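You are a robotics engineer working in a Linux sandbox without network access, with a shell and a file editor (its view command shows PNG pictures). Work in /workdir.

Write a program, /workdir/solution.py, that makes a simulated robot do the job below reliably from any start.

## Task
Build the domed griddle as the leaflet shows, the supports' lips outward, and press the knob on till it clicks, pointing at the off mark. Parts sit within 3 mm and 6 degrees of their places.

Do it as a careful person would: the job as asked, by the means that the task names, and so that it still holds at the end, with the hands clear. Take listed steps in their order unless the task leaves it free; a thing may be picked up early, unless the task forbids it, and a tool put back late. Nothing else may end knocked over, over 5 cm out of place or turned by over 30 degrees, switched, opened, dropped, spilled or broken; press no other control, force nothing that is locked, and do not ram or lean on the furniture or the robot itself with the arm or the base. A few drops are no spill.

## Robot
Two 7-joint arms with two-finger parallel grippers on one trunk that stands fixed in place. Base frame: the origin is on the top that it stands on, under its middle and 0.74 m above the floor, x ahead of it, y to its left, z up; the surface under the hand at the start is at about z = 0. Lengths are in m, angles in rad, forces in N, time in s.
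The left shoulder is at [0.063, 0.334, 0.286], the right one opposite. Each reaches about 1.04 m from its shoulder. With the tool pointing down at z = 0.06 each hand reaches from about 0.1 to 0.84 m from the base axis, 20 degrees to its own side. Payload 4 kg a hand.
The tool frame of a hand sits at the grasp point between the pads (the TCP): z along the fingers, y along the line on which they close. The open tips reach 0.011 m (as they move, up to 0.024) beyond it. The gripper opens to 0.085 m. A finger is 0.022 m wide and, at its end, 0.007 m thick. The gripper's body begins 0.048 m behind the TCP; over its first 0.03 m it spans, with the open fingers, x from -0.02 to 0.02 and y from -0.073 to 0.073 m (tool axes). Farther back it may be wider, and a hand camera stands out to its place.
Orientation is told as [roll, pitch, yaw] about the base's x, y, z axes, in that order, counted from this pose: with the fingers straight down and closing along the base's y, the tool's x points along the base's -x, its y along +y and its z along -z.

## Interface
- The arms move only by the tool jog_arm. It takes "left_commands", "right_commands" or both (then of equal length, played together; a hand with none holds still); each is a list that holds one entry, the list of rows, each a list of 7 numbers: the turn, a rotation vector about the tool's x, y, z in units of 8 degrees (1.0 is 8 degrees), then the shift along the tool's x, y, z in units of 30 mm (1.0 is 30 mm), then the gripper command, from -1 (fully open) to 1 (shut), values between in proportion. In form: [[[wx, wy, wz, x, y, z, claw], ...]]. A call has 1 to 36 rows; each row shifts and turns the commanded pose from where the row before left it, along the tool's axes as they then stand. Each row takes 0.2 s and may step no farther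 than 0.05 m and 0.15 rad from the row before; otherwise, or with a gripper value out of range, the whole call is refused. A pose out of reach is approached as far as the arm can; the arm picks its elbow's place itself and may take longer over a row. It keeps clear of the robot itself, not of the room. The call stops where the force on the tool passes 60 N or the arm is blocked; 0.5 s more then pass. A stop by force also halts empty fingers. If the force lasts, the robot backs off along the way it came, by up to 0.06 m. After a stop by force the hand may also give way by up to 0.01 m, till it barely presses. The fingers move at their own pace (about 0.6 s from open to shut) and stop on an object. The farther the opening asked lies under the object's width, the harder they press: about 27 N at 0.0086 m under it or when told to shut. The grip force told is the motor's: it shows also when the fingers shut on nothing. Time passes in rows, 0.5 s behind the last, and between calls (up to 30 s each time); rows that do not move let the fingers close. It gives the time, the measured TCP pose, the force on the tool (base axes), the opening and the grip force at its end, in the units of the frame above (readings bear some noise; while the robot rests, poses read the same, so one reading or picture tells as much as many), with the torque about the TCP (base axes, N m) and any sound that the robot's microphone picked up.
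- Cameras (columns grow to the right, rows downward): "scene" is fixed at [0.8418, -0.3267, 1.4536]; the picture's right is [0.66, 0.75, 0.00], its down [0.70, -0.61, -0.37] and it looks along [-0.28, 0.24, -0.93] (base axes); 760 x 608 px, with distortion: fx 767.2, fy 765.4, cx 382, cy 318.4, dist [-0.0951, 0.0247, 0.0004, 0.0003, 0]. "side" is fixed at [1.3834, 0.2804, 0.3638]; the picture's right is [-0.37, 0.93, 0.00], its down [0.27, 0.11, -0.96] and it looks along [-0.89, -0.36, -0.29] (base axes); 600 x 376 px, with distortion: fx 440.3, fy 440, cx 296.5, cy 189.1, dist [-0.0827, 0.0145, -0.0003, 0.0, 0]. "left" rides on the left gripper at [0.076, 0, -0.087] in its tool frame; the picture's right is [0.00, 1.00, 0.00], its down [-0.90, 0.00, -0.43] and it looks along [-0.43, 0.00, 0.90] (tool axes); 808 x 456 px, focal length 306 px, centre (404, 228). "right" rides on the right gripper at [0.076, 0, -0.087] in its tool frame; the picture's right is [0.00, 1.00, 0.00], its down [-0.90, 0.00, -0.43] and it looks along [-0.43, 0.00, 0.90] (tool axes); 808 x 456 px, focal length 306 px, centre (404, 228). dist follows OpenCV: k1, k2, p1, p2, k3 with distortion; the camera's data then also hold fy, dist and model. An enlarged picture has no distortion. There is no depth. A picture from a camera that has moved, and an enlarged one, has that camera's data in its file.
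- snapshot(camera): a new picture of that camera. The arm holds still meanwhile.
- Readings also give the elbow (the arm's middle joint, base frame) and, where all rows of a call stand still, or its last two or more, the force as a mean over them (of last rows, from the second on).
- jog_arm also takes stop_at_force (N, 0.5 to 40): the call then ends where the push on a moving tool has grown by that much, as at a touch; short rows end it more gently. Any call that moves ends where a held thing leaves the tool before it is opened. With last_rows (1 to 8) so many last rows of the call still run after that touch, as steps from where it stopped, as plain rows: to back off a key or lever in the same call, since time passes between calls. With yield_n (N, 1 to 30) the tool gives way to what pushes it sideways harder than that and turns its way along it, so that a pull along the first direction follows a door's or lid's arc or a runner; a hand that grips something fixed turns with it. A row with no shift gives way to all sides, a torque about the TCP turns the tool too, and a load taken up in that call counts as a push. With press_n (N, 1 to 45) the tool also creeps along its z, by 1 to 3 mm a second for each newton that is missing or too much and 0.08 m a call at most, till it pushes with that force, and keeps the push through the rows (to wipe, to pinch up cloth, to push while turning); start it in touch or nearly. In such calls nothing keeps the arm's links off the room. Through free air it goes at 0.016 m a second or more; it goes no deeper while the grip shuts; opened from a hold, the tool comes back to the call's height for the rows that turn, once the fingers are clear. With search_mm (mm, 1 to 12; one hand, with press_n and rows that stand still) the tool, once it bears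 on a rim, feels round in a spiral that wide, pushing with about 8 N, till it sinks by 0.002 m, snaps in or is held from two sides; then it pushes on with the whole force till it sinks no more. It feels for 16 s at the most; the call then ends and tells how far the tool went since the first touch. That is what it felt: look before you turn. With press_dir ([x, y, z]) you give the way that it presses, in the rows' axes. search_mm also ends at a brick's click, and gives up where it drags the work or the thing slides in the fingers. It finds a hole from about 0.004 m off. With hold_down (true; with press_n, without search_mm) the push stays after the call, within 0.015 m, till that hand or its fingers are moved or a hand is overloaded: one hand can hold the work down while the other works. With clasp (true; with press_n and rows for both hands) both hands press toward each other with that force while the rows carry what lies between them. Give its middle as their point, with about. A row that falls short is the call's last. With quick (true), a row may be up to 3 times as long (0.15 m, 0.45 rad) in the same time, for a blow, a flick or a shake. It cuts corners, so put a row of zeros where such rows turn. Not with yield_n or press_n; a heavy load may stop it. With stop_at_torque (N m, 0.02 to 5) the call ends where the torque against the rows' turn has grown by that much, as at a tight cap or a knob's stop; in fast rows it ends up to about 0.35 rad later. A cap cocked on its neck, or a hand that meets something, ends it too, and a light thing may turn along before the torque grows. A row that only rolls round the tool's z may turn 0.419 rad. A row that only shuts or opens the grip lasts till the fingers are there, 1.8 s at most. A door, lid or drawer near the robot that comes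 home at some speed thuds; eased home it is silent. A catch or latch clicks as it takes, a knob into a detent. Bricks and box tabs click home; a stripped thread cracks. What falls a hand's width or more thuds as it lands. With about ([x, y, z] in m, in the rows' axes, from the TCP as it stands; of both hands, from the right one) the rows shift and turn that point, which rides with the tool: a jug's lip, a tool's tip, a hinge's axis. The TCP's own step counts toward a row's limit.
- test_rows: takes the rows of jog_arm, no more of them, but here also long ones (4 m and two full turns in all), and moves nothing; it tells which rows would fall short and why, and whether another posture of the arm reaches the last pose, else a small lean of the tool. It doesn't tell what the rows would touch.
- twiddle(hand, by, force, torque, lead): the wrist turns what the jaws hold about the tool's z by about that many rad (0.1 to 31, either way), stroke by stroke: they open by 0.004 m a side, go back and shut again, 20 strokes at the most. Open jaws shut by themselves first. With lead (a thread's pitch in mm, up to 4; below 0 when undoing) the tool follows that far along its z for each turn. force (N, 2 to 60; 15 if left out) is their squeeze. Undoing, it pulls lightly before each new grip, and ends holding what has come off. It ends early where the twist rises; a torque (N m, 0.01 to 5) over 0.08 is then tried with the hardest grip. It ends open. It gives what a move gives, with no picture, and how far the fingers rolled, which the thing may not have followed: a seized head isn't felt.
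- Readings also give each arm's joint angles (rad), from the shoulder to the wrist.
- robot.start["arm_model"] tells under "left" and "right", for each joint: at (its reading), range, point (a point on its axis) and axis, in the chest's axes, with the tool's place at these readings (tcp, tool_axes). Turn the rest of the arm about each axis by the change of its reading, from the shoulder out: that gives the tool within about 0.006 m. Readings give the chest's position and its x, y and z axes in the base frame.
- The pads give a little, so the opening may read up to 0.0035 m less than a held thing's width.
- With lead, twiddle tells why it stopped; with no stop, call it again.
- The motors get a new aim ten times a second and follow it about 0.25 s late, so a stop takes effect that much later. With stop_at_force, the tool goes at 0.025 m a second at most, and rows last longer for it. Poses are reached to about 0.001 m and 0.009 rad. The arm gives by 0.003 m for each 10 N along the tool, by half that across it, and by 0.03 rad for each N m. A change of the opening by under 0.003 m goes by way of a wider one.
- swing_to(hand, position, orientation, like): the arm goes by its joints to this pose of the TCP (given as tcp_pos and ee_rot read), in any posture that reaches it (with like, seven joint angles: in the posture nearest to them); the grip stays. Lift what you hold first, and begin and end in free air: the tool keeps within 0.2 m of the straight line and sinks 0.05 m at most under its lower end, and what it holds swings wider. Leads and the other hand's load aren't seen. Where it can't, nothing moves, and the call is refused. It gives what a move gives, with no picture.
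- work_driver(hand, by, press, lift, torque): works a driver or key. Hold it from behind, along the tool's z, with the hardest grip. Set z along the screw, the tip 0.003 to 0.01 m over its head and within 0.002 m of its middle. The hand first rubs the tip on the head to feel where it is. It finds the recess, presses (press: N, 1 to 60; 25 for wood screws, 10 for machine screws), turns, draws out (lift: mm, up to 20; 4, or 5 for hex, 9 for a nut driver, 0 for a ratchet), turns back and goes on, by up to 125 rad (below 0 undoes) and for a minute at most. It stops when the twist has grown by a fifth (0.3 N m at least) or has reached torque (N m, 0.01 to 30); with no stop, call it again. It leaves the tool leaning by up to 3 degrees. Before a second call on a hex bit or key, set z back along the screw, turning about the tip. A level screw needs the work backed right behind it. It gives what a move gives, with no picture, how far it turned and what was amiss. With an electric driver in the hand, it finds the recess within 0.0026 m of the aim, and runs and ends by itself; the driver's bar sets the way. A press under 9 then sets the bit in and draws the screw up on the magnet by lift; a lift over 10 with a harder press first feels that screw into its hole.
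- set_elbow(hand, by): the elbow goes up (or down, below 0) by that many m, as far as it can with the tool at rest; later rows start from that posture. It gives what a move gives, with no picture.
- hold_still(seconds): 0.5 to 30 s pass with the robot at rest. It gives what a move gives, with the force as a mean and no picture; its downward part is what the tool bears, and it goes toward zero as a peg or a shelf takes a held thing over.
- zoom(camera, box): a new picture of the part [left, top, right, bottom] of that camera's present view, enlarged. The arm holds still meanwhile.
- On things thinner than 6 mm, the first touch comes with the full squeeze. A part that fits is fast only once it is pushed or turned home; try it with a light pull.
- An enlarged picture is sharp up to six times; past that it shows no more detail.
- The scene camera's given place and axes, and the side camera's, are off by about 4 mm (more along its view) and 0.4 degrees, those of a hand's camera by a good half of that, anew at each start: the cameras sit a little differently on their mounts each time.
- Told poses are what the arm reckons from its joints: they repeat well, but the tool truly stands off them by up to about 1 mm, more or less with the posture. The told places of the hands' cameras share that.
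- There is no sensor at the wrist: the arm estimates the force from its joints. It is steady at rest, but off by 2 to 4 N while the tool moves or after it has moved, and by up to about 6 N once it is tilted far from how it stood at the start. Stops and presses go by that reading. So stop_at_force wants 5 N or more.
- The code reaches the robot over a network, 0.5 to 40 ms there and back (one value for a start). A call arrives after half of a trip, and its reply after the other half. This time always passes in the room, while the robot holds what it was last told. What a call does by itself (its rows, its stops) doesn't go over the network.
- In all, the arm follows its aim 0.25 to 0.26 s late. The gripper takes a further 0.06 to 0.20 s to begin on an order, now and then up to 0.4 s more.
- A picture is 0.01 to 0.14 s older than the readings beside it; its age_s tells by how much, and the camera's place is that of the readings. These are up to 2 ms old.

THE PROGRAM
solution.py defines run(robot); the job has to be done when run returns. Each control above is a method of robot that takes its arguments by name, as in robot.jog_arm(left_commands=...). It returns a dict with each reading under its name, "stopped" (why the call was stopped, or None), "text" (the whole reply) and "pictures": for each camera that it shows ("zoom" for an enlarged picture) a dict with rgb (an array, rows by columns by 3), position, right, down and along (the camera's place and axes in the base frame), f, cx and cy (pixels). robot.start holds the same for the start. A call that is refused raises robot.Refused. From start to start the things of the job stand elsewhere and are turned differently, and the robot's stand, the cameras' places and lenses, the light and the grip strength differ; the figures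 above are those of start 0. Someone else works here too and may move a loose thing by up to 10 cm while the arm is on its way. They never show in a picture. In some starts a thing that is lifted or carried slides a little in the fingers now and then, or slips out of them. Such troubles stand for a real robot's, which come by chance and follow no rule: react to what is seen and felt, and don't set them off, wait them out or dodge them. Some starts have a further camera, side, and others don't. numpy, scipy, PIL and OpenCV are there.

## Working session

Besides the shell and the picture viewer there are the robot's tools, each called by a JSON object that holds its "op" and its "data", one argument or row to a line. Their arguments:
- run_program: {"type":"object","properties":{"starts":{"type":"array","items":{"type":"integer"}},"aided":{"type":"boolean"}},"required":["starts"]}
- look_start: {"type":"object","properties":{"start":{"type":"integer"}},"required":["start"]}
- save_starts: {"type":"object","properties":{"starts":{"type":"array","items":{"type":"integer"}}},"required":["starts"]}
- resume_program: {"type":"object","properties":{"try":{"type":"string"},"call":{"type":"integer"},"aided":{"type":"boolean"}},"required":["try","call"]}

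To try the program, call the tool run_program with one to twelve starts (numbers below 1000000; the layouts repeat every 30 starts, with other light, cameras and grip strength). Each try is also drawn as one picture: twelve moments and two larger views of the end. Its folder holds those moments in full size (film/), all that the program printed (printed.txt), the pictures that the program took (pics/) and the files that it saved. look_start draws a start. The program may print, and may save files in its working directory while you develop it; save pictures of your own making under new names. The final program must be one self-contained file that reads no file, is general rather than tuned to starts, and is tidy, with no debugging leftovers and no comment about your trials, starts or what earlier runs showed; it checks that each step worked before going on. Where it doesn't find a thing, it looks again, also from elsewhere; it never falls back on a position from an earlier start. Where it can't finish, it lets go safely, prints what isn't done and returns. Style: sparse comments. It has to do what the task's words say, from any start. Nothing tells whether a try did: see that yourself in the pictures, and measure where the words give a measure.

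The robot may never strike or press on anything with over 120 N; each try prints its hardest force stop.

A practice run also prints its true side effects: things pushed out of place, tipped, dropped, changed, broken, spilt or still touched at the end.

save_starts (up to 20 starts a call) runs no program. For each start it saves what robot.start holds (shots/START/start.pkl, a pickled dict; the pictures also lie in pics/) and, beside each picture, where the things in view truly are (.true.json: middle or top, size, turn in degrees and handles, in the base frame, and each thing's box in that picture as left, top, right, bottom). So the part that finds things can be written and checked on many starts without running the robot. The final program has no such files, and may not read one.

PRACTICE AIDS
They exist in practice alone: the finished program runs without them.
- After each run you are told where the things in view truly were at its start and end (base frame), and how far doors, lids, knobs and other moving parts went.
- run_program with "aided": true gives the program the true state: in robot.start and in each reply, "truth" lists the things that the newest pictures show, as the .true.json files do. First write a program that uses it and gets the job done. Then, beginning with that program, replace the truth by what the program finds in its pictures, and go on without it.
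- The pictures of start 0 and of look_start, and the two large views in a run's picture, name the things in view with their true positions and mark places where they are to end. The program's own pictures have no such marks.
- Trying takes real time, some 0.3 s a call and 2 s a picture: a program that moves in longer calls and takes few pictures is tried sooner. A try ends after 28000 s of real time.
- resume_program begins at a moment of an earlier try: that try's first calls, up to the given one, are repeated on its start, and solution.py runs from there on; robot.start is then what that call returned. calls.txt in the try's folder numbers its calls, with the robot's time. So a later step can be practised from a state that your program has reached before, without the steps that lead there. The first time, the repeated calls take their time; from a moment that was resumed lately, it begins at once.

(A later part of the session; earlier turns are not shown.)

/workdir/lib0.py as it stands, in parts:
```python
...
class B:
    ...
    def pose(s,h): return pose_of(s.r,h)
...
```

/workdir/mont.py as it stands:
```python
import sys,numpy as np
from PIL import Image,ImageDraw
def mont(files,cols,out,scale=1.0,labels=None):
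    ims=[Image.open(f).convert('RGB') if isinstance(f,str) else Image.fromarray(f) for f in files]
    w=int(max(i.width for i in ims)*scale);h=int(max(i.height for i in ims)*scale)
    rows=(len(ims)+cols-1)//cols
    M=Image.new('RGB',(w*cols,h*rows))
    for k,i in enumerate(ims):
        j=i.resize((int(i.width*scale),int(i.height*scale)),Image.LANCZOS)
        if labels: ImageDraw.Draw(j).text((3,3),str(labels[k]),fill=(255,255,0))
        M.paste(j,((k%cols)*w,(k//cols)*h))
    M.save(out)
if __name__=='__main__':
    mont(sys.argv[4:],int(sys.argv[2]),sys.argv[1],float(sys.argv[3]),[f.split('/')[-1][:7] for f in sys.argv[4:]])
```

{"op": "run_program", "data": {
  "starts": [0],
  "aided": true
}}

```text
start 0: the program ran to its end; ended at 42 s after 25 calls; force stops 0; side effects: none; picture: runs/006_start0/film.png
truly, at the start (base frame, m): griddle base middle [0.495, -0.087, 0.034], turned -179.0 degrees; burner body middle [0.414, 0.129, 0.016], turned 19.0 degrees; flame ring middle [0.224, -0.322, 0.011], turned -129.0 degrees; burner cap middle [0.201, 0.029, 0.009], turned -97.0 degrees; dome support middle [0.269, -0.119, 0.007], turned -137.0 degrees; dome support middle [0.158, -0.147, 0.026], turned -177.0 degrees; dome support middle [0.048, -0.101, 0.026], turned 45.0 degrees; griddle dome middle [0.791, -0.035, 0.028], turned 54.0 degrees; control knob middle [0.285, -0.079, 0.011], turned -63.0 degrees; leaflet middle [0.542, -0.357, 0.133], turned 177.0 degrees
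truly, at the end (base frame, m): griddle base middle [0.495, -0.087, 0.034], turned -179.0 degrees; burner body middle [0.414, 0.129, 0.016], turned 19.0 degrees; flame ring middle [0.224, -0.322, 0.011], turned -129.0 degrees; burner cap middle [0.201, 0.029, 0.009], turned -97.0 degrees; dome support middle [0.269, -0.119, 0.007], turned -137.0 degrees; dome support middle [0.158, -0.147, 0.026], turned -177.0 degrees; dome support middle [0.048, -0.101, 0.026], turned 45.0 degrees; griddle dome middle [0.793, -0.037, 0.028], turned 54.0 degrees; control knob middle [0.285, -0.079, 0.011], turned -63.0 degrees; leaflet middle [0.542, -0.357, 0.133], turned 177.0 degrees
right hand would fall short: row 3 (row 3: joint 6, 7 at its end (1 is at the shoulder); short by 0.135 m and 0.157 rad; another posture of the arm reaches the last pose)
right hand would fall short: row 3, 4 (row 3: joint 6, 7 at its end (1 is at the shoulder); short by 0.117 m and 0.122 rad; no clear posture reaches the last pose from here)
go left [0.35 0.25 0.3 ] err mm [-1.1 -0.1 -0.2] rot [-0.004 -0.002 -0.   ] F [0.1, 0.1, -0.1] gap 0.085 q [0.269, 0.0, 0.007, 1.887, -0.003, 1.253, 2.88] t 2.0
go right [ 0.35 -0.1   0.3 ] err mm [ 0.   0.2 -1. ] rot [0. 0. 0.] F [-0.7, 0.1, -0.4] gap 0.085 q [-1.606, -0.911, -1.178, 1.677, -0.848, 1.808, -2.773] t 4.1
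go left [0.35 0.1  0.33] err mm [ 1.   0.8 -0.4] rot [-0.     0.001  0.001] F [-2.9, -1.7, 1.7] gap 0.085 q [2.423, -1.714, 0.651, 2.234, 1.122, 1.211, 3.058] t 8.5
go right [ 0.35 -0.1   0.3 ] err mm [-0.4 -0.6 -1. ] rot [-0.003  0.002  1.091] F [0.2, -1.1, 1.1] gap 0.085 q [-1.723, -1.112, -0.96, 1.681, -0.972, 2.049, -3.06] t 10.0
grip right 0.0 22.1
grip right 0.0429 0.2
go left [0.35 0.25 0.3 ] err mm [-0.7 -0.2  1.4] rot [ 0.003 -0.003  0.   ] F [-0.4, 1.0, 0.5] gap 0.085 q [2.239, -0.74, 1.145, 1.904, 0.665, 1.593, 1.939] t 16.3
_pos: [0.7147, -0.1402, 0.1496]
right_ee_rot: [-0.002, 0.002, -0.628]
right_ft_force: [-0.8, 0.5, -0.7]
right_ft_torque: [-0.16, -0.11, 0.08]
right_finger_gap: 0.0429
right_grip_force: 0.0
right_joint angles: [0.482, 1.126, 0.824, 0.613, 2.417, -1.574, -0.675]
right_elbow: [0.4019, -0.16, 0.4629]
chest position: [0.0, -0.0001, 0.2858]
chest axes: [[1.0, 0.0, 0.0], [0.0, 1.0, 0.0], [0.0, 0.0, 1.0]] 13.8
go right [ 0.7146 -0.1402  0.046 ] err mm [ 0.1 -0.   0.5] rot [-0.001 -0.002 -0.002] F [-1.1, 0.0, 1.6] gap 0.0429 q [0.522, 1.222, 0.81, 0.771, 2.374, -1.361, -0.611] t 31.2
grip right 0.0172 27.2
STOP stopped in row 7 (right hand): the held thing left the tool; the commanded pose is now the measured one
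go right [ 0.7146 -0.1402  0.12  ] err mm [  1.7  -0.2 -26.2] rot [ 0.004 -0.007 -0.001] F [-1.9, -0.9, -0.5] gap 0.0 q [0.515, 1.168, 0.829, 0.73, 2.386, -1.44, -0.627] t 34.6
[-1.8, -0.9, -0.5] [0.09, -0.41, -0.01]
[{'name': 'griddle dome', 'centre': [0.793, -0.037, 0.028], 'size': [0.278, 0.2, 0.055], 'yaw': 54.0, 'tilt': 0, 'foot_top_z': [0.0, 0.055]}]
[-2.3, -0.6, -0.7] [0.04, -0.49, 0.08]
[{'name': 'griddle dome', 'centre': [0.793, -0.037, 0.028], 'size': [0.278, 0.2, 0.055], 'yaw': 54.0, 'tilt': 0, 'foot_top_z': [0.0, 0.055]}]
```

```bash
cd /workdir; d=$(ls -d runs/*|tail -1); head -c 1500 $d/printed.txt; python3 mont.py v/a.png 3 0.75 $(ls $d/pics/*.png | tail -n +5)
```

```text
right hand would fall short: row 3 (row 3: joint 6, 7 at its end (1 is at the shoulder); short by 0.135 m and 0.157 rad; another posture of the arm reaches the last pose)
right hand would fall short: row 3, 4 (row 3: joint 6, 7 at its end (1 is at the shoulder); short by 0.117 m and 0.122 rad; no clear posture reaches the last pose from here)
go left [0.35 0.25 0.3 ] err mm [-1.1 -0.1 -0.2] rot [-0.004 -0.002 -0.   ] F [0.1, 0.1, -0.1] gap 0.085 q [0.269, 0.0, 0.007, 1.887, -0.003, 1.253, 2.88] t 2.0
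go right [ 0.35 -0.1   0.3 ] err mm [ 0.   0.2 -1. ] rot [0. 0. 0.] F [-0.7, 0.1, -0.4] gap 0.085 q [-1.606, -0.911, -1.178, 1.677, -0.848, 1.808, -2.773] t 4.1
go left [0.35 0.1  0.33] err mm [ 1.   0.8 -0.4] rot [-0.     0.001  0.001] F [-2.9, -1.7, 1.7] gap 0.085 q [2.423, -1.714, 0.651, 2.234, 1.122, 1.211, 3.058] t 8.5
go right [ 0.35 -0.1   0.3 ] err mm [-0.4 -0.6 -1. ] rot [-0.003  0.002  1.091] F [0.2, -1.1, 1.1] gap 0.085 q [-1.723, -1.112, -0.96, 1.681, -0.972, 2.049, -3.06] t 10.0
grip right 0.0 22.1
grip right 0.0429 0.2
go left [0.35 0.25 0.3 ] err mm [-0.7 -0.2  1.4] rot [ 0.003 -0.003  0.   ] F [-0.4, 1.0, 0.5] gap 0.085 q [2.239, -0.74, 1.145, 1.904, 0.665, 1.593, 1.939] t 16.3
_pos: [0.7147, -0.1402, 0.1496]
right_ee_rot: [-0.002, 0.002, -0.628]
right_ft_force: [-0.8, 0.5, -0.7]
right_ft_torque: [-0.16, -0.11, 0.08]
right_finger_gap: 0.0429
right_grip_force: 0.0
right_joint angles: [0.482, 1.126, 0.824, 0.613, 2.417, -1.574, -0.675]
right_elbow: [0.4019, -0.16, 0
```

View /workdir/v/a.png

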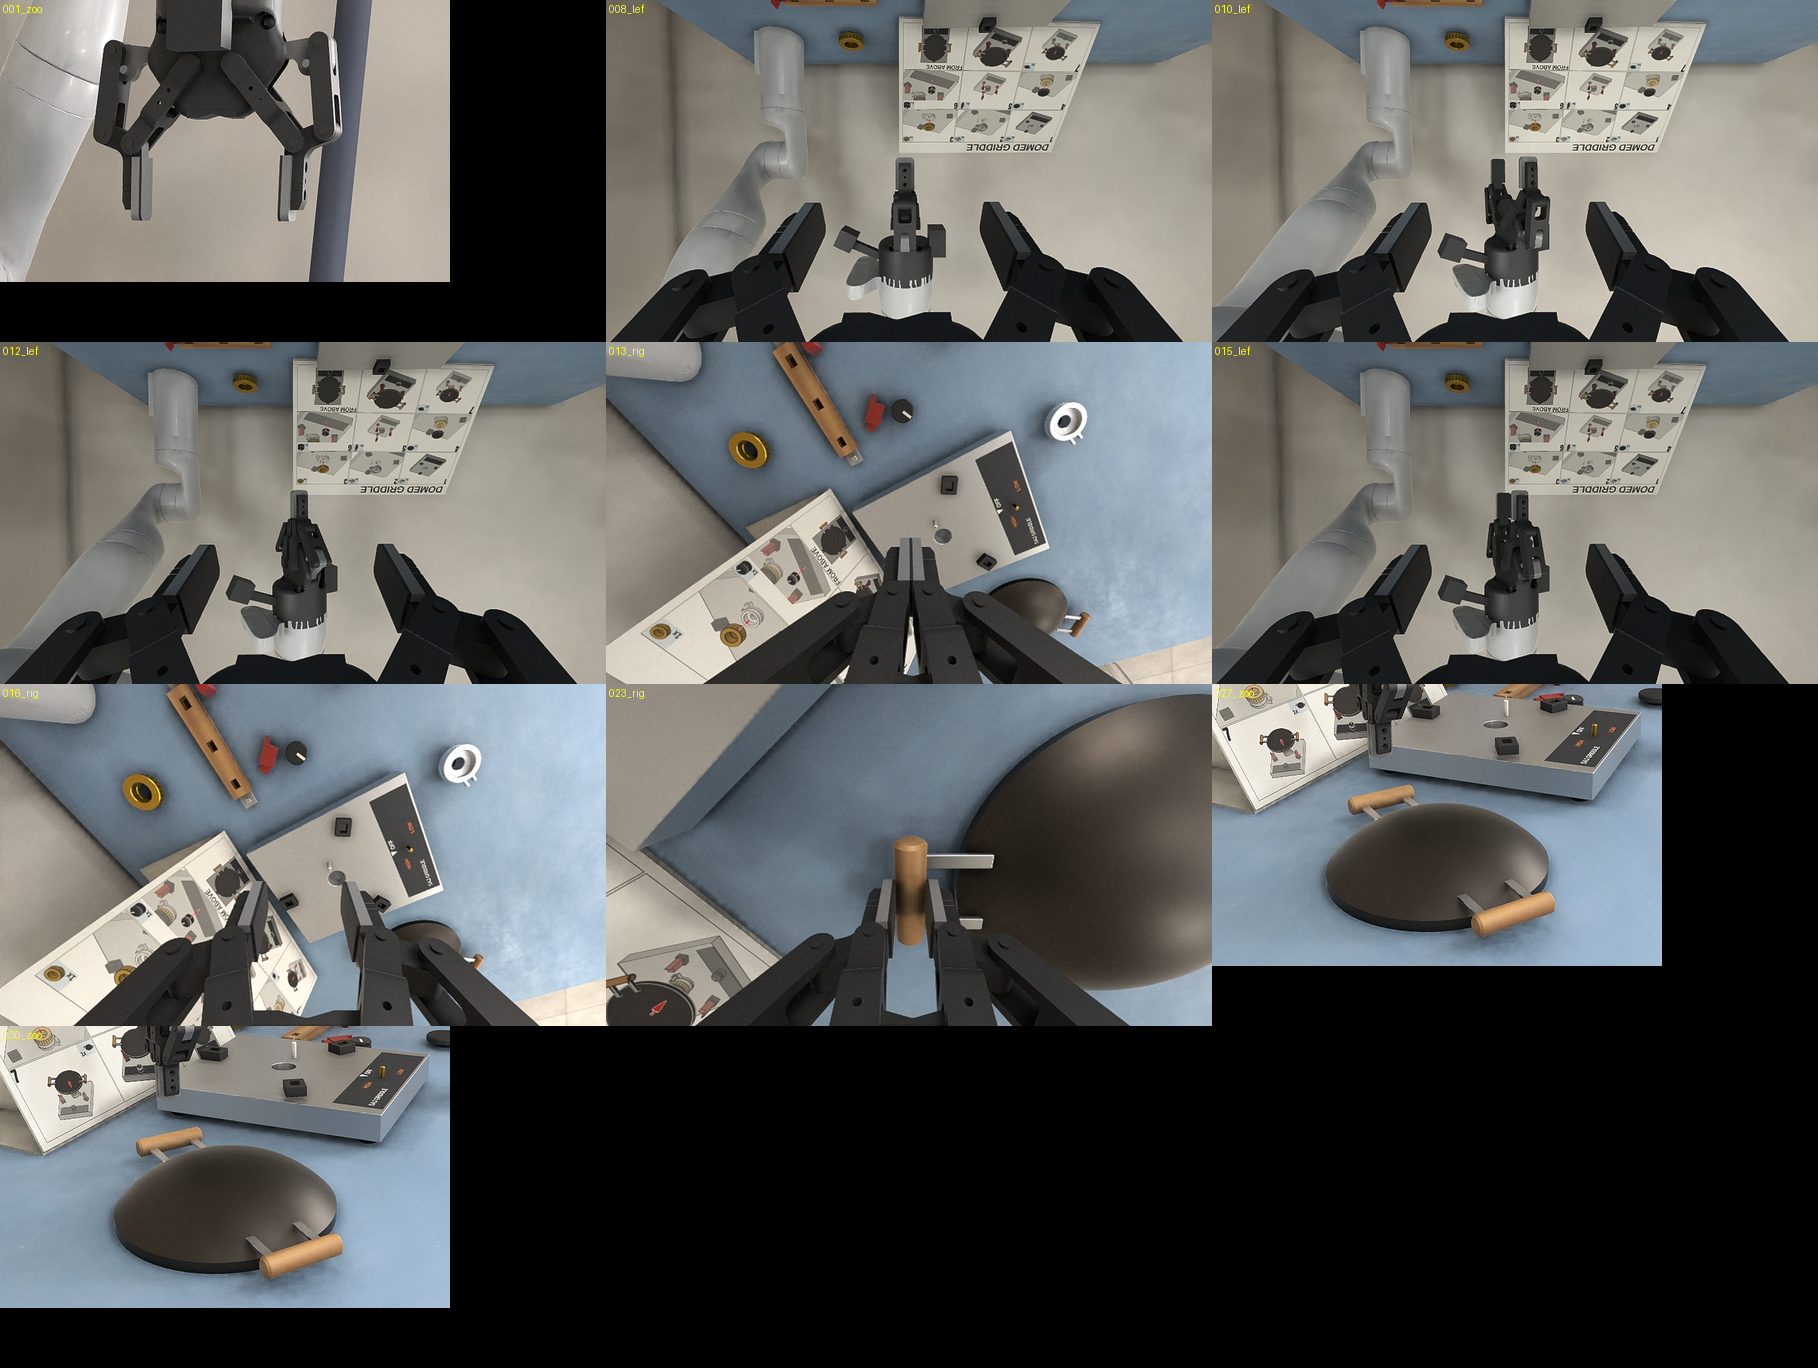

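```bash
cd /workdir; mkdir -p src; cat > src/a_head.py <<'E'
"""Builds the domed griddle: burner body, flame ring, cap, three supports, knob, dome."""
import itertools

import cv2
import numpy as np
from scipy.spatial import ConvexHull
from scipy.spatial.transform import Rotation

PI = np.pi
X, Y, Z = np.eye(3)
HANDS = ("left", "right")
TOOL_DOWN = np.diag([-1.0, 1.0, -1.0])
CAMERA_AT = np.array([0.076, 0.0, -0.087])
CAMERA_AXES = np.array([[0, 1, 0], [-0.9026, 0, -0.4305], [-0.4305, 0, 0.9026]]).T


class Trouble(Exception):
    """A step went wrong; the caller may try it again."""


# ---------------------------------------------------------------- frames


def turn(vector):
    return Rotation.from_rotvec(np.array(vector, float)).as_matrix()


def turn_vector(matrix):
    return Rotation.from_matrix(matrix).as_rotvec()


def frame(at=(0, 0, 0), axes=None, yaw=0.0):
    T = np.eye(4)
    T[:3, :3] = turn(Z * yaw) if axes is None else axes
    T[:3, 3] = at
    return T


def inv(T):
    return frame(-T[:3, :3].T @ T[:3, 3], T[:3, :3].T)


def apply(T, points):
    return np.asarray(points) @ T[:3, :3].T + T[:3, 3]


def shifted(T, by):
    return frame(T[:3, 3] + by, T[:3, :3])


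def raised(T, by):
    return shifted(T, Z * by)


def yaw_of(T):
    return float(np.arctan2(T[1, 0], T[0, 0]))


def wrap(angle, period=2 * PI):
    return (angle + period / 2) % period - period / 2


def unit(v):
    return v / np.maximum(np.linalg.norm(v, axis=-1, keepdims=True), 1e-12)


def apart(A, B):
    """Distance and angle between two poses."""
    return np.linalg.norm(A[:3, 3] - B[:3, 3]), np.linalg.norm(turn_vector(A[:3, :3].T @ B[:3, :3]))


def between(A, B, share):
    R = A[:3, :3] @ turn(share * turn_vector(A[:3, :3].T @ B[:3, :3]))
    return frame(A[:3, 3] + share * (B[:3, 3] - A[:3, 3]), R)


def circle(radius, z, count=32):
    a = np.arange(count) * 2 * PI / count
    return np.c_[radius * np.cos(a), radius * np.sin(a), np.full(count, float(z))]


def corners(xs, ys, zs):
    return np.array(list(itertools.product(xs, ys, zs)), float)


E
cat > dev.py <<'E'
import json,glob,pickle,sys,numpy as np,cv2
from PIL import Image
from mont import mont
STARTS=sorted([int(x.split('/')[-1]) for x in glob.glob('/workdir/shots/*')])
def start(s): return pickle.load(open(f'/workdir/shots/{s}/start.pkl','rb'))
def truth(s):
    T={}
    for f in glob.glob(f'/workdir/shots/{s}/pics/*.true.json'):
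        for t in json.load(open(f))['things']: T[(t['name'],tuple(t['centre']))]=t
    return [t for k,t in sorted(T.items())]
def one(T,n): return [t for t in T if n==t['name'].split()[-1]][0]
def loadpic(f):
    d=json.load(open(f[:-4]+'.json')); d['rgb']=np.array(Image.open(f).convert('RGB')); return d
def lastrun(k=1): return sorted(glob.glob('/workdir/runs/*'))[-k]
def load(*names):
    g={}
    for f in sorted(glob.glob('/workdir/src/*.py')):
        if not names or f.split('/')[-1][0] in names: exec(compile(open(f).read(),f,'exec'),g)
    return g
E
cat > t.py <<'E'
from dev import *
globals().update(load('a'))
def proj(p,P):
    A=np.array([p['right'],p['down'],p['along']]); c=(P-p['position'])@A.T; x=c[...,:2]/c[...,2:]
    if 'dist' in p:
        r2=(x**2).sum(-1,keepdims=True); x=x*(1+p['dist'][0]*r2+p['dist'][1]*r2**2)
    return x*[p['f'],p.get('fy',p['f'])]+[p['cx'],p['cy']]
ims=[]
for s in STARTS:
    d=start(s);T=truth(s);L=one(T,'leaflet'); F=frame([*L['centre'][:2],0],yaw=np.radians(L['yaw']))
    u,v=np.meshgrid(np.arange(-.9,.9,.005),np.arange(.25,-.95,-.005))
    P=apply(F,np.stack([u,v,0*u],-1)); uv=proj(d['pictures']['scene'],P).astype('f4')
    im=cv2.remap(d['pictures']['scene']['rgb'],uv[...,0],uv[...,1],cv2.INTER_LINEAR)
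    hsv=cv2.cvtColor(cv2.GaussianBlur(im,(3,3),0),cv2.COLOR_RGB2HSV); m=((hsv[...,0]>90)&(hsv[...,0]<115)&(hsv[...,1]>40)&(hsv[...,2]>70)).astype('u1'); m=cv2.morphologyEx(m,cv2.MORPH_OPEN,np.ones((7,7)))
    r=cv2.minAreaRect(np.c_[u[m>0],v[m>0]].astype('f4'))
    ims.append(im)
    print(s,np.round(r[0],2),np.round(r[1],2),round(r[2]), 'cam',np.round(d['pictures']['scene']['position'],1), end=' | ')
    for t in T:
        if t['name'][-4:] in('base','dome'): print(t['name'][-4:],np.round(t['centre'][:2],2),int(t['yaw']),end=' ')
    print('sup',''.join({0.026:'S',0.031:'R',0.007:'f',0.011:'e'}.get(t['centre'][2],'?') for t in T if 'supp' in t['name']), [ (t['name'],t['tilt']) for t in T if t['tilt'] and 'supp' not in t['name']] or '')
mont(ims[:20],5,'v/a.png',1,STARTS)
E
python3 t.py
```

```text
0 [ 0.06 -0.32] [1.19 0.85] 3 cam [ 0.8 -0.3  1.5] | base [ 0.5  -0.09] -179 dome [ 0.79 -0.04] 54 sup SSf 
1 [-0.   -0.33] [0.85 1.19] 86 cam [0.3 0.2 1.2] | base [0.35 0.16] -134 dome [0.53 0.42] -83 sup RSS 
2 [-0.03 -0.33] [0.85 1.19] 89 cam [-0.  -0.   1.2] | base [0.28 0.11] -84 dome [0.28 0.46] 20 sup SSS 
3 [-0.06 -0.32] [1.18 0.85] 1 cam [-0.1  0.   1.2] | base [0.39 0.12] -94 dome [0.38 0.47] 108 sup eRe 
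4 [ 0.12 -0.23] [1.21 0.45] 21 cam [ 0.5 -0.3  1.1] | base [ 0.28 -0.25] -93 dome [0.21 0.11] -88 sup SSS 
5 [ 0.1  -0.38] [0.75 1.18] 90 cam [ 0.6 -0.2  1.1] | base [ 0.43 -0.06] -176 dome [ 0.7  -0.01] -92 sup SSS 
6 [ 0.   -0.32] [0.85 1.18] 90 cam [ 0.  -0.   1.1] | base [0.3  0.13] -89 dome [0.36 0.45] 74 sup SSS 
7 [ 0.06 -0.33] [0.84 1.18] 90 cam [ 0.7 -0.3  1.2] | base [ 0.47 -0.08] -167 dome [0.81 0.04] -50 sup SSf 
8 [ 0.04 -0.31] [0.86 1.2 ] 86 cam [0.3 0.3 1.1] | base [0.54 0.02] -175 dome [ 0.85 -0.08] 93 sup SSS 
9 [ 0.01 -0.32] [0.84 1.17] 88 cam [0.2 0.3 1.4] | base [0.45 0.04] 165 dome [ 0.78 -0.04] 106 sup SRS 
10 [ 0.07 -0.32] [1.18 0.84] 2 cam [ 0.7 -0.2  1.1] | base [ 0.46 -0.09] -179 dome [ 0.76 -0.03] -135 sup SSf 
12 [ 0.04 -0.35] [0.79 1.18] 88 cam [ 0.7 -0.3  1.1] | base [ 0.48 -0.01] 29 dome [ 0.86 -0.02] 178 sup SRS 
14 [ 0.06 -0.3 ] [1.19 0.86] 2 cam [ 0.3 -0.1  1.1] | base [0.47 0.01] -17 dome [0.8  0.05] 166 sup SSS 
15 [0. 0.] [0. 0.] 0 cam [ 0.1 -0.1  1.4] | base [0.37 0.22] -84 dome [0.33 0.5 ] 0 sup SSS 
16 [-0.05 -0.34] [0.83 1.1 ] 90 cam [ 0.4 -0.1  1.1] | base [ 0.5  -0.06] 23 dome [ 0.81 -0.06] 93 sup SSS 
17 [-0.04 -0.43] [1.06 0.64] 2 cam [0.3 0.4 1.5] | base [0.44 0.1 ] 15 dome [ 0.89 -0.1 ] -75 sup RSS 
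18 [ 0.02 -0.32] [1.2  0.86] 2 cam [ 0.2 -0.1  1.1] | base [0.34 0.14] -133 dome [0.59 0.37] 60 sup SSS 
19 [0. 0.] [0. 0.] 0 cam [-0.   0.2  1.1] | base [0.41 0.21] -92 dome [0.38 0.49] -159 sup SeS 
20 [ 0.01 -0.35] [0.85 1.14] 88 cam [ 0.4 -0.   1.1] | base [0.32 0.15] -144 dome [0.41 0.43] 131 sup SSS 
21 [ 0.08 -0.33] [0.63 1.19] 87 cam [ 1.  -0.2  1.4] | base [0.54 0.01] -94 dome [0.86 0.03] 64 sup SRS 
22 [0. 0.] [0. 0.] 0 cam [-0.1  0.2  1.5] | base [0.35 0.18] -78 dome [0.3  0.56] 34 sup SSS 
23 [ 0.03 -0.33] [1.17 0.84] 1 cam [0.1 0.1 1.2] | base [0.32 0.13] -127 dome [0.53 0.41] 80 sup SSS 
24 [-0.01 -0.29] [0.85 1.19] 90 cam [0.3 0.2 1.5] | base [0.32 0.14] -133 dome [0.56 0.35] -139 sup SRS 
25 [ 0.09 -0.29] [0.83 1.17] 90 cam [ 0.7 -0.1  1.2] | base [0.51 0.03] 92 dome [0.85 0.07] -39 sup SRS 
26 [-0.02 -0.32] [1.18 0.84] 4 cam [0.  0.1 1.1] | base [0.3  0.18] 89 dome [0.29 0.47] 101 sup eSS 
27 [-0.03 -0.46] [0.8  0.38] 2 cam [-0.1  0.1  1.1] | base [0.37 0.18] -118 dome [0.35 0.57] -174 sup SSS 
28 [ 0.03 -0.32] [0.85 1.19] 88 cam [0.1 0.1 1.5] | base [0.29 0.18] 170 dome [0.38 0.5 ] 18 sup RSS 
29 [ 0.02 -0.32] [1.19 0.86] 2 cam [0.2 0.3 1.1] | base [ 0.41 -0.01] -178 dome [0.77 0.07] 142 sup SSS 
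41 [ 0.08 -0.28] [1.19 0.86] 2 cam [ 0.4 -0.2  1.2] | base [ 0.5  -0.04] 173 dome [0.85 0.06] -85 sup SSR 
43 [ 0.   -0.32] [1.22 0.22] 14 cam [0.3 0.3 1.2] | base [ 0.57 -0.02] -162 dome [ 0.88 -0.09] 93 sup SSS 
```

View /workdir/v/a.png

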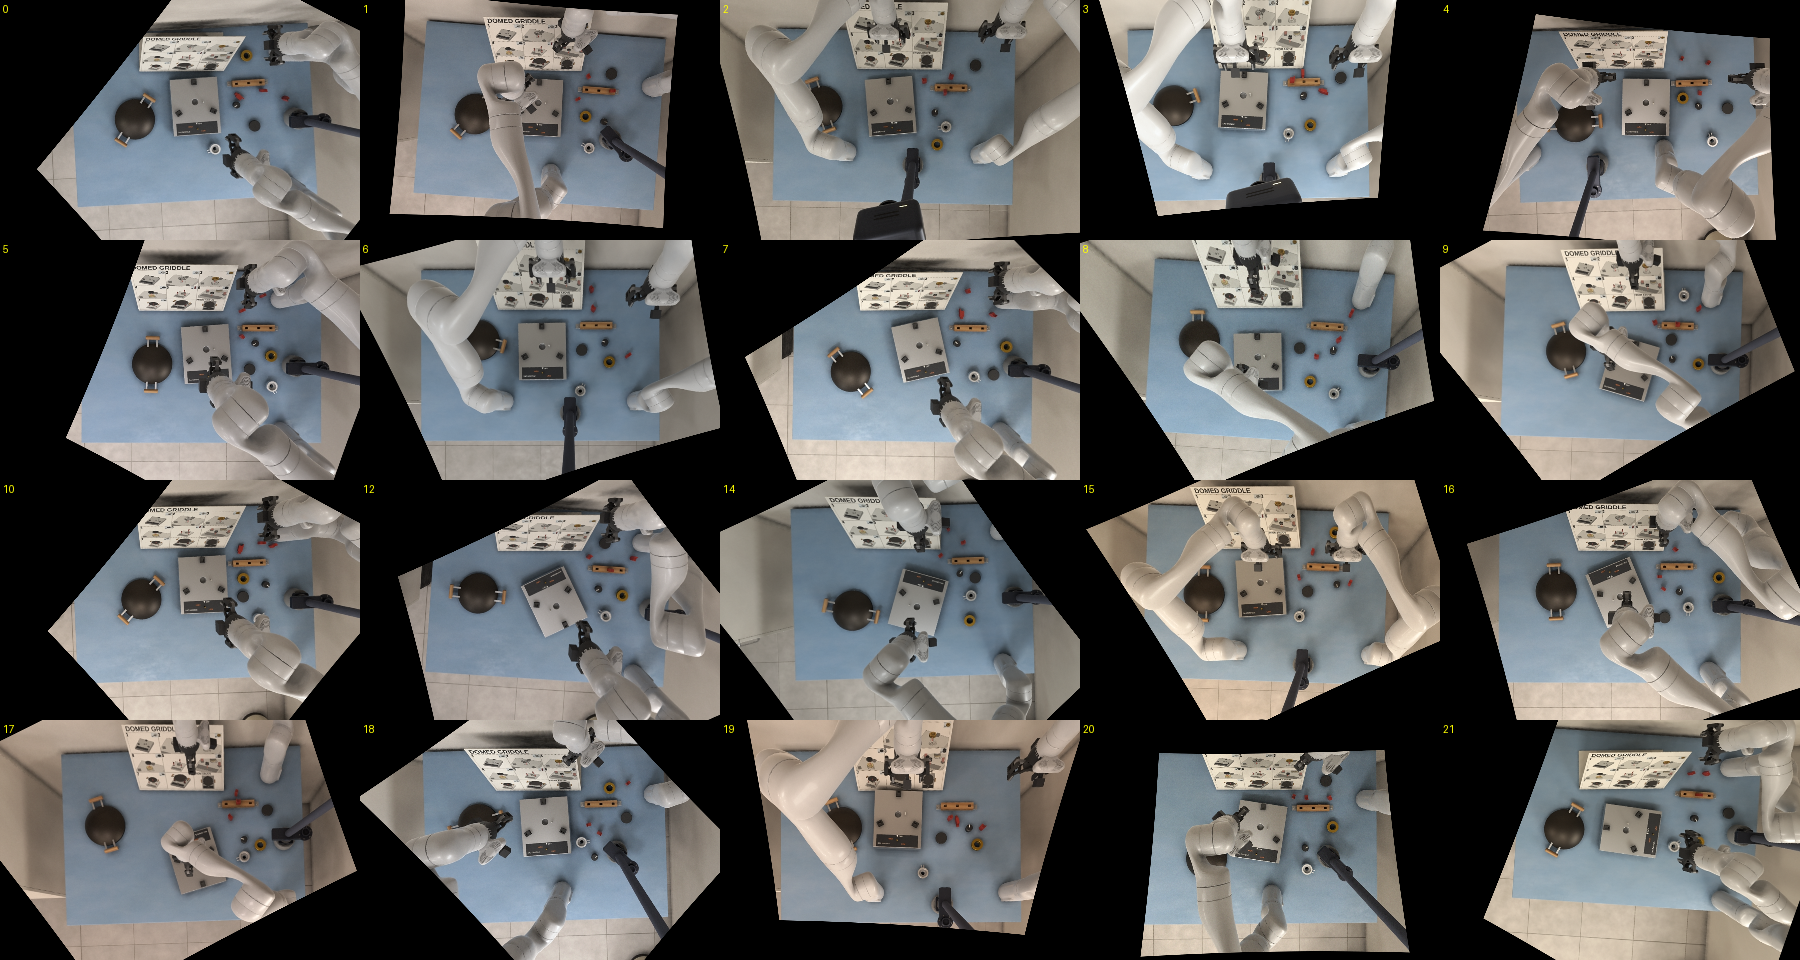

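```bash
cd /workdir; cat > t.py <<'E'
from dev import *
globals().update(load('a'))
np.set_printoptions(precision=4,suppress=True,linewidth=170)
def rot(ax,pt,a):
    R=turn(np.array(ax)/np.linalg.norm(ax)*a); return frame(pt-R@pt,R)
for s in (0,4,12):
  d=start(s)
  for h in HANDS:
    m=d['arm_model'][h]; T=np.eye(4); P=[];A=[]
    for i in range(7):
        P.append(apply(T,m['point'][i])); A.append(T[:3,:3]@m['axis'][i])
        T=T@rot(m['axis'][i],np.array(m['point'][i]),-m['at'][i])
    if s!=12: print(s,h,'\n',np.c_[P,A],'\n',(T@frame(m['tcp'],np.array(m['tool_axes']).T))[:3].ravel())
for s in STARTS[:30:2]:
    d=start(s); print(s,d['left_joint angles'],d['right_joint angles'],np.round(d['left_tcp_pos'],2),np.round(d['right_tcp_pos'],2), 'side' in d['pictures'])
print(set((tuple(start(s)['chest position']),tuple(start(s)['arm_model']['left']['point'][0])) for s in STARTS))
E
python3 t.py
```

```text
0 left 
 [[ 0.06    0.33   -0.1283  0.      0.     -1.    ]
 [ 0.0601  0.3354  0.      0.      1.      0.    ]
 [ 0.06    0.3418  0.2104 -0.     -0.      0.9999]
 [ 0.0601  0.3354  0.4207 -0.0001  1.     -0.    ]
 [ 0.06    0.329   0.6292  0.0001 -0.      1.    ]
 [ 0.0601  0.3288  0.735  -0.0001  1.     -0.    ]
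 [ 0.06    0.3287  0.9024  0.0001  0.0001  1.    ]] 
 [-1.      0.0001  0.0001  0.06   -0.0001 -1.      0.0001  0.3287  0.0001  0.0001  1.      1.0445]
0 right 
 [[ 0.06   -0.33   -0.1283  0.      0.      1.    ]
 [ 0.06   -0.3353  0.      0.      1.      0.    ]
 [ 0.06   -0.3417  0.2105 -0.      0.     -1.    ]
 [ 0.06   -0.3354  0.4208  0.      1.     -0.0001]
 [ 0.06   -0.329   0.6293 -0.     -0.0001 -1.    ]
 [ 0.0599 -0.3288  0.7352 -0.0001  1.     -0.0001]
 [ 0.0599 -0.3286  0.9027  0.0001 -0.0001 -1.    ]] 
 [-1.      0.0002 -0.0001  0.0599 -0.0002 -1.      0.0001 -0.3287 -0.0001  0.0001  1.      1.0447]
4 left 
 [[ 0.06    0.33   -0.1283  0.      0.     -1.    ]
 [ 0.06    0.3353 -0.     -0.0001  1.      0.    ]
 [ 0.06    0.3417  0.2104  0.0001 -0.      1.0001]
 [ 0.06    0.3353  0.4208 -0.0001  1.      0.0001]
 [ 0.06    0.329   0.6292  0.     -0.0001  1.    ]
 [ 0.06    0.3289  0.7352 -0.0001  1.      0.0001]
 [ 0.06    0.3286  0.9027 -0.     -0.0001  1.    ]] 
 [-1.      0.0001 -0.      0.0599 -0.0001 -1.     -0.0001  0.3286 -0.     -0.0001  1.      1.0447]
4 right 
 [[ 0.06   -0.33   -0.1283  0.      0.      1.    ]
 [ 0.06   -0.3354  0.      0.0001  1.      0.    ]
 [ 0.0599 -0.3417  0.2104  0.0001  0.     -0.9999]
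 [ 0.0599 -0.3354  0.4208  0.0001  1.     -0.0001]
 [ 0.0599 -0.3289  0.6293  0.0001 -0.0001 -1.    ]
 [ 0.0599 -0.3288  0.7352  0.0001  1.     -0.    ]
 [ 0.0598 -0.3286  0.9027  0.0001 -0.     -1.    ]] 
 [-1.     -0.0002 -0.0001  0.0598  0.0002 -1.      0.     -0.3286 -0.0001  0.      1.      1.0447]
0 [0.604, 0.459, -0.073, 1.08, 0.033, 1.602, 2.473] [-1.689, -0.494, -0.895, 1.847, -0.382, 1.618, -2.302] [0.46 0.03 0.36] [ 0.29 -0.36  0.36] True
2 [0.305, 0.403, -0.384, 1.379, 0.15, 1.388, 2.454] [-0.806, 0.597, -1.499, 1.538, 0.597, 1.557, 2.456] [0.45 0.08 0.31] [ 0.45 -0.3   0.33] True
4 [0.88, 0.651, 0.173, 0.873, -0.105, 1.625, 2.393] [-0.456, 0.401, 0.323, 1.4, -0.127, 1.36, -2.361] [ 0.45 -0.08  0.33] [ 0.43 -0.62  0.3 ] True
6 [0.506, 0.424, -0.171, 1.141, 0.07, 1.581, 2.478] [2.128, -0.499, 1.325, 1.679, 0.483, 1.59, 2.32] [0.46 0.05 0.36] [ 0.38 -0.26  0.36] True
8 [-0.211, 0.522, -0.815, 1.428, 0.38, 1.356, 2.524] [-0.326, 0.517, -0.899, 1.51, 0.41, 1.314, 2.529] [0.51 0.2  0.28] [ 0.5  -0.22  0.27] True
10 [0.831, 0.553, 0.227, 0.927, -0.119, 1.67, 2.492] [-1.674, -0.469, -0.993, 1.939, -0.391, 1.48, -2.368] [ 0.46 -0.03  0.36] [ 0.3  -0.35  0.32] True
14 [0.014, 0.426, -0.721, 1.522, 0.286, 1.304, 2.374] [-0.663, 0.162, -1.058, 1.614, 0.143, 1.45, 2.737] [0.44 0.12 0.28] [ 0.39 -0.25  0.36] True
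16 [0.616, 0.552, -0.208, 0.937, 0.108, 1.662, 2.36] [-1.806, -0.553, -1.183, 1.965, -0.517, 1.428, -2.377] [ 0.46 -0.02  0.36] [ 0.33 -0.32  0.28] True
18 [-0.133, 0.267, -0.682, 1.559, 0.171, 1.375, 2.578] [-0.499, 0.295, -1.056, 1.679, 0.264, 1.323, 2.538] [0.42 0.18 0.32] [ 0.41 -0.22  0.3 ] True
20 [-0.031, 0.346, -0.682, 1.511, 0.22, 1.365, 2.475] [-0.553, 0.34, -1.229, 1.515, 0.321, 1.51, 2.464] [0.44 0.15 0.31] [ 0.41 -0.21  0.36] True
22 [-0.096, 0.286, -0.609, 1.703, 0.173, 1.206, 2.585] [-0.452, 0.538, -1.056, 1.527, 0.475, 1.353, 2.494] [0.42 0.19 0.27] [ 0.49 -0.24  0.28] True
24 [-0.243, 0.492, -0.813, 1.422, 0.354, 1.381, 2.562] [-0.11, 0.321, -0.742, 1.515, 0.22, 1.389, 2.498] [0.5  0.21 0.29] [ 0.43 -0.16  0.32] True
26 [-0.047, 0.293, -0.606, 1.602, 0.173, 1.3, 2.559] [-0.524, 0.593, -1.164, 1.587, 0.557, 1.332, 2.429] [0.43 0.17 0.3 ] [ 0.48 -0.25  0.26] True
28 [0.126, 0.38, -0.557, 1.459, 0.202, 1.36, 2.449] [-0.438, 0.545, -1.033, 1.553, 0.478, 1.318, 2.487] [0.44 0.12 0.3 ] [ 0.49 -0.24  0.26] True
41 [0.588, 0.513, -0.187, 1.0, 0.091, 1.634, 2.395] [0.017, 0.026, 0.209, 1.662, -0.003, 1.454, -2.951] [0.46 0.   0.36] [ 0.38 -0.39  0.36] True
{((0.0, -0.0001, 0.2858), (0.06, 0.33, -0.1283)), ((0.0, 0.0001, 0.2857), (0.06, 0.33, -0.1283)), ((0.0001, 0.0, 0.2857), (0.06, 0.33, -0.1283)), ((0.0001, 0.0002, 0.2858), (0.06, 0.33, -0.1283)), ((0.0001, 0.0001, 0.2857), (0.06, 0.33, -0.1283)), ((0.0, -0.0001, 0.2857), (0.06, 0.33, -0.1283)), ((-0.0001, -0.0001, 0.2859), (0.06, 0.33, -0.1283)), ((0.0, -0.0, 0.2858), (0.06, 0.33, -0.1283)), ((-0.0001, 0.0001, 0.2859), (0.06, 0.33, -0.1283)), ((0.0, -0.0, 0.2857), (0.06, 0.33, -0.1283)), ((0.0, -0.0001, 0.286), (0.06, 0.33, -0.1283)), ((0.0001, -0.0001, 0.2856), (0.06, 0.33, -0.1283)), ((0.0001, 0.0001, 0.2858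), (0.06, 0.33, -0.1283)), ((0.0001, 0.0001, 0.2859), (0.06, 0.33, -0.1283)), ((-0.0, -0.0001, 0.2856), (0.06, 0.33, -0.1283)), ((0.0001, -0.0001, 0.2858), (0.06, 0.33, -0.1283)), ((0.0002, 0.0001, 0.2859), (0.06, 0.33, -0.1283)), ((-0.0001, -0.0, 0.2858), (0.06, 0.33, -0.1283)), ((-0.0001, 0.0, 0.2857), (0.06, 0.33, -0.1283)), ((-0.0001, 0.0001, 0.2857), (0.06, 0.33, -0.1283)), ((-0.0001, 0.0001, 0.2858), (0.06, 0.33, -0.1283))}
```

```bash
cd /workdir; cat > src/b_shapes.py <<'E'
# ---------------------------------------------------------------- shapes


class Shape:
    """Convex solids, with marks (painted or sunk outlines on level faces), sampled along their edges."""

    def __init__(self, solids, marks=(), spacing=0.001):
        self.solids = [np.asarray(s, float) for s in solids]
        self.planes, lines = [], []
        for solid in self.solids:
            hull = ConvexHull(solid)
            self.planes.append(np.unique(hull.equations.round(5), axis=0))
            normal = hull.equations[:, :3]
            for i, (face, beside) in enumerate(zip(hull.simplices, hull.neighbors)):
                for k, j in enumerate(beside):
                    if j > i and normal[i] @ normal[j] < 0.9999:
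                        lines.append((*solid[np.delete(face, k)], normal[i], normal[j]))
        for outline, facing in marks:
            lines += [(a, b, facing, -facing) for a, b in zip(outline, np.roll(outline, -1, 0))]
        rows = []
        for a, b, one, other in lines:
            count = max(1, round(np.linalg.norm(b - a) / spacing))
            rows += [(a + (b - a) * (k + 0.5) / count, unit(b - a), one, other) for k in range(count)]
        self.points, self.tangents, self.one, self.other = np.array(rows).transpose(1, 0, 2)
        bend = (self.one * self.other).sum(1)
        self.mark, self.sharp = bend < -0.999, bend < 0.9
        self.vertices = np.vstack(self.solids)
        self.middle = (self.vertices.min(0) + self.vertices.max(0)) / 2
        self.radius = np.linalg.norm(self.vertices - self.middle, axis=1).max()

    def distance(self, points):
        return np.min([(points @ p[:, :3].T + p[:, 3]).max(-1) for p in self.planes], 0)

    def hides(self, eye, points, slack=0.0002):
        hidden = np.zeros(len(points), bool)
        for p in self.planes:
            start = p[:, :3] @ eye + p[:, 3] + slack
            rate = (points - eye) @ p[:, :3].T
            t = -start / np.where(np.abs(rate) < 1e-12, 1e-12, rate)
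            hidden |= np.where(rate < 0, t, 0).max(1).clip(0) < np.where(rate >= 0, t, 1).min(1).clip(max=1)
        return hidden

    def edges(self, eye):
        """Indices of the edge samples that show from eye."""
        to_eye = unit(eye - self.points)
        a, b = (to_eye * self.one).sum(1) > 0, (to_eye * self.other).sum(1) > 0
        shown = np.flatnonzero(np.where(self.mark, a, (a != b) | (a & self.sharp)))
        return shown[~self.hides(eye, self.points[shown])]


def disc(radius, low, high, bevel=0.0, count=36):
    rings = [(radius - bevel, low), (radius, low + bevel), (radius, high - bevel), (radius - bevel, high)]
    return np.vstack([circle(r, z, count) for r, z in (rings if bevel else rings[1:3])])


def rectangle(xs, ys, z):
    return corners(xs, ys, [z])[[0, 1, 3, 2]]


E
cat > src/d_view.py <<'E'
# ---------------------------------------------------------------- pictures


class View:
    """A picture with its camera. Blockers are (shape, pose) pairs that may stand in front of things."""

    def __init__(self, picture, camera="", fix=None, tool=None, blockers=()):
        self.rgb = np.ascontiguousarray(picture["rgb"])
        axes = np.array([picture["right"], picture["down"], picture["along"]], float).T
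        self.told = frame(picture["position"], Rotation.from_matrix(axes).as_matrix())
        self.pose = self.told if fix is None else self.told @ fix
        self.focal = np.array([picture["f"], picture.get("fy", picture["f"])])
        self.centre = np.array([picture["cx"], picture["cy"]]) - 0.5
        self.dist = np.array(picture.get("dist", np.zeros(5)), float)
        self.size = np.array(self.rgb.shape[1::-1])
        self.camera, self.tool, self.blockers = camera, tool, list(blockers)
        self.blurred = {}

    @property
    def eye(self):
        return self.pose[:3, 3]

    def bend(self, r2):
        r2 = np.minimum(r2, 1.5)
        return 1 + r2 * (self.dist[0] + r2 * self.dist[1])

    def pixels(self, local):
        flat = local[..., :2] / np.maximum(local[..., 2:], 1e-3)
        return flat * self.bend((flat**2).sum(-1, keepdims=True)) * self.focal + self.centre

    def project(self, points):
        return self.pixels(apply(inv(self.pose), points))

    def on_level(self, pixels, z):
        flat = bent = (np.asarray(pixels, float) - self.centre) / self.focal
        for _ in range(5):
            flat = bent / self.bend((flat**2).sum(-1, keepdims=True))
        ray = np.concatenate([flat, np.ones_like(flat[..., :1])], -1) @ self.pose[:3, :3].T
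        return self.eye + ray * (z - self.eye[2]) / np.minimum(ray[..., 2:], -1e-3)

    def holds(self, pixels, border=2):
        return ((pixels > border) & (pixels < self.size - 1 - border)).all(-1)

    def scale(self, point):
        """Pixels to the metre at that point."""
        return self.focal[0] / max((point - self.eye) @ self.pose[:3, 2], 0.02)

    def unblocked(self, points):
        free = np.ones(len(points), bool)
        for shape, T in self.blockers:
            free &= ~shape.hides(apply(inv(T), self.eye), apply(inv(T), points))
        return free

    def smooth(self, sigma):
        sigma = round(2 * sigma) / 2
        if sigma not in self.blurred:
            self.blurred[sigma] = cv2.GaussianBlur(np.log(self.rgb.astype("f4") + 25), (0, 0), sigma)
        return self.blurred[sigma]


def sample(image, pixels):
    flat = np.asarray(pixels, "f4").reshape(-1, 2)
    grid = np.resize(flat, (len(flat) // 1024 + 1, 1024, 2))
    values = cv2.remap(image, grid, None, cv2.INTER_LINEAR, borderMode=cv2.BORDER_REPLICATE)
    return values.reshape(-1, *image.shape[2:])[: len(flat)].reshape(*np.shape(pixels)[:-1], *image.shape[2:])


def edge_samples(shape, T, view):
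    """The shape's edge points that this view shows, with their pixels and the edges' normals there."""
    shown = shape.edges(apply(inv(T), view.eye))
    points = apply(T, shape.points[shown])
    pixels = view.project(points)
    step = view.project(points + 1e-4 * shape.tangents[shown] @ T[:3, :3].T) - pixels
    keep = view.holds(pixels, 4) & view.unblocked(points)
    keep &= np.linalg.norm(step, axis=1) > 2.5e-5 * view.scale(T[:3, 3])
    return shape.points[shown][keep], pixels[keep], unit(step[keep, ::-1]) * [1, -1]


def nearest_edges(view, pixels, normals, reach):
    """For each pixel: the offset to the likeliest edge along its normal, and that edge's strength (0 to 1)."""
    sigma = float(np.clip(reach / 7, 1, 4))
    step = sigma / 2
    offsets = np.arange(-np.ceil(reach / step) - 2, np.ceil(reach / step) + 3) * step
    line = pixels[:, None] + offsets[:, None] * normals[:, None]
    along = 1.5 * sigma * normals[:, None, ::-1] * [1, -1]
    profile = sum(sample(view.smooth(sigma), line + k * along) for k in (-1, 0, 1)) / 3
    slope = np.linalg.norm(profile[:, 2:] - profile[:, :-2], axis=2)
    before, here, after, offsets = slope[:, :-2], slope[:, 1:-1], slope[:, 2:], offsets[2:-2]
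    strength = here**2 / (here**2 + 0.04**2) * ((here > before) & (here >= after))
    best = (strength * here**0.25 * np.exp(-1.5 * (offsets / reach) ** 2)).argmax(1)
    pick = np.arange(len(pixels)), best
    fine = (before[pick] - after[pick]) / np.minimum(before[pick] - 2 * here[pick] + after[pick], -1e-9) / 2
    return offsets[best] + step * fine.clip(-1, 1), strength[pick]


def nudge(x):
    return frame(x[:3], turn(x[3:6]))


def fit_edges(shape, views, poses, spread, reaches):
    """Finds the numbers x, each expected within its spread, that lay the shape's edges on the pictures'.

    poses(x) gives the shape's pose for each view. Returns x and the share of the edges that were matched.
    """
    spread = np.asarray(spread, float)
    x, share = np.zeros(len(spread)), 0.0
    for reach in reaches:
        matches = []
        for view, T in zip(views, poses(x)):
            points, pixels, normals = edge_samples(shape, T, view)
            scale = view.scale(apply(T, shape.middle))
            within = max(reach * scale, 2.0)
            offset, strength = nearest_edges(view, pixels, normals, within) if len(points) else ([], [])
            matches.append((points, normals, (pixels * normals).sum(1) + offset, strength, within, scale))
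        strength = np.concatenate([m[3] for m in matches])
        if len(strength) < 25:
            return x, 0.0
        within = np.concatenate([np.full(len(m[0]), m[4]) for m in matches])
        near = np.concatenate([np.full(len(m[0]), max(0.0003 * m[5], 0.8)) for m in matches])

        def misses(y):
            return np.concatenate([(v.project(apply(T, m[0])) * m[1]).sum(1) - m[2]
                                   for v, T, m in zip(views, poses(y), matches)])

        miss = misses(x)
        slopes = np.array([misses(x + d) - miss for d in np.diag(spread) * 1e-3]).T * 1e3
        change = np.zeros(len(x))
        for soft in (0.8, 0.5, 0.3, 0.2, 0.2):
            weight = strength / (1 + ((miss + slopes @ change) / (soft * within)) ** 2) ** 2 / (4 * within) ** 2
            weighted = slopes.T * weight * 8
            change = -np.linalg.solve(weighted @ slopes + np.eye(len(x)), weighted @ miss + x / spread)
        x = x + change * spread
        share = float(np.mean(strength * (np.abs(miss + slopes @ change) < near)))
    return x, share


COARSE = (0.005, 0.004, 0.003, 0.002, 0.0013, 0.0008, 0.0006)
FINE = COARSE[3:]


def fit_pose(shape, T, views, spread, reaches=COARSE):
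    """Refines T by shifts and turns along the base's axes (spread: six numbers) about the shape's middle."""
    pivot = frame(apply(T, shape.middle))
    local = inv(pivot) @ T
    x, share = fit_edges(shape, views, lambda y: [pivot @ nudge(y) @ local] * len(views), spread, reaches)
    return pivot @ nudge(x) @ local, share


E
cat >> dev.py <<'E'
def overlay(g,view,items,col=(0,255,0),up=1):
    im=cv2.resize(view.rgb,None,fx=up,fy=up,interpolation=cv2.INTER_CUBIC)
    for sh,T in items:
        p,px,n=g['edge_samples'](sh,T,view)
        for u in (px+.5)*up-.5: cv2.circle(im,(int(u[0]*16),int(u[1]*16)),10,col,-1,cv2.LINE_AA,4)
    return im
def rect(view,T,xs,ys,res):
    u,v=np.meshgrid(np.arange(xs[0],xs[1],res),np.arange(ys[1],ys[0],-res))
    P=np.stack([u,v,0*u],-1)@T[:3,:3].T+T[:3,3]; uv=view.project(P).astype('f4')
    return cv2.remap(view.rgb,uv,None,cv2.INTER_LINEAR)
def grid(im,xs,ys,res,step):
    im=im.copy()
    for x in np.arange(np.ceil(xs[0]/step),xs[1]/step):
        u=int(round((x*step-xs[0])/res)); im[::3,min(u,im.shape[1]-1)]=(0,255,0); cv2.putText(im,str(int(round(x*step*1000))),(u+1,10),0,0.35,(255,255,0))
    for y in np.arange(np.ceil(ys[0]/step),ys[1]/step):
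        v=int(round((ys[1]-y*step)/res)); im[min(v,im.shape[0]-1),::3]=(0,255,0); cv2.putText(im,str(int(round(y*step*1000))),(1,v-1),0,0.35,(255,255,0))
    return im
E
cat > t.py <<'E'
from dev import *
g=load('a','b','d');globals().update(g)
r5='runs/005_start0/pics/';r6='runs/006_start0/pics/'
v=View(loadpic(r6+'008_left.png'))
T=frame([0.35,-0.1,0.299],np.array([[-1,0,0],[0,0,-1],[0,-1,0]]).T)
xs,ys=(-.1,.14),(-.24,.04)
a=grid(rect(v,T,xs,ys,.0005),xs,ys,.0005,.02)
# tool yz from side zoom
v=View(loadpic(r6+'001_zoom.png'))
T=frame([0.4589,0.0285,0.3641],np.array([[0,1,0],[0,0,-1],[-1,0,0]]).T)
xs,ys=(-.1,.1),(-.12,.04)
b=grid(rect(v,T,xs,ys,.0004),xs,ys,.0004,.01)
v=View(loadpic('runs/003_start0/pics/004_zoom.png'))
xs,ys=(-.125,.125),(-.15,.15)
c=grid(rect(v,frame([0.495,-0.087,0.036],yaw=np.radians(-179)),xs,ys,.0005),xs,ys,.0005,.02)
mont([a,b,c],3,'v/a.png')
E
python3 t.py
```

```text
(no output)
```

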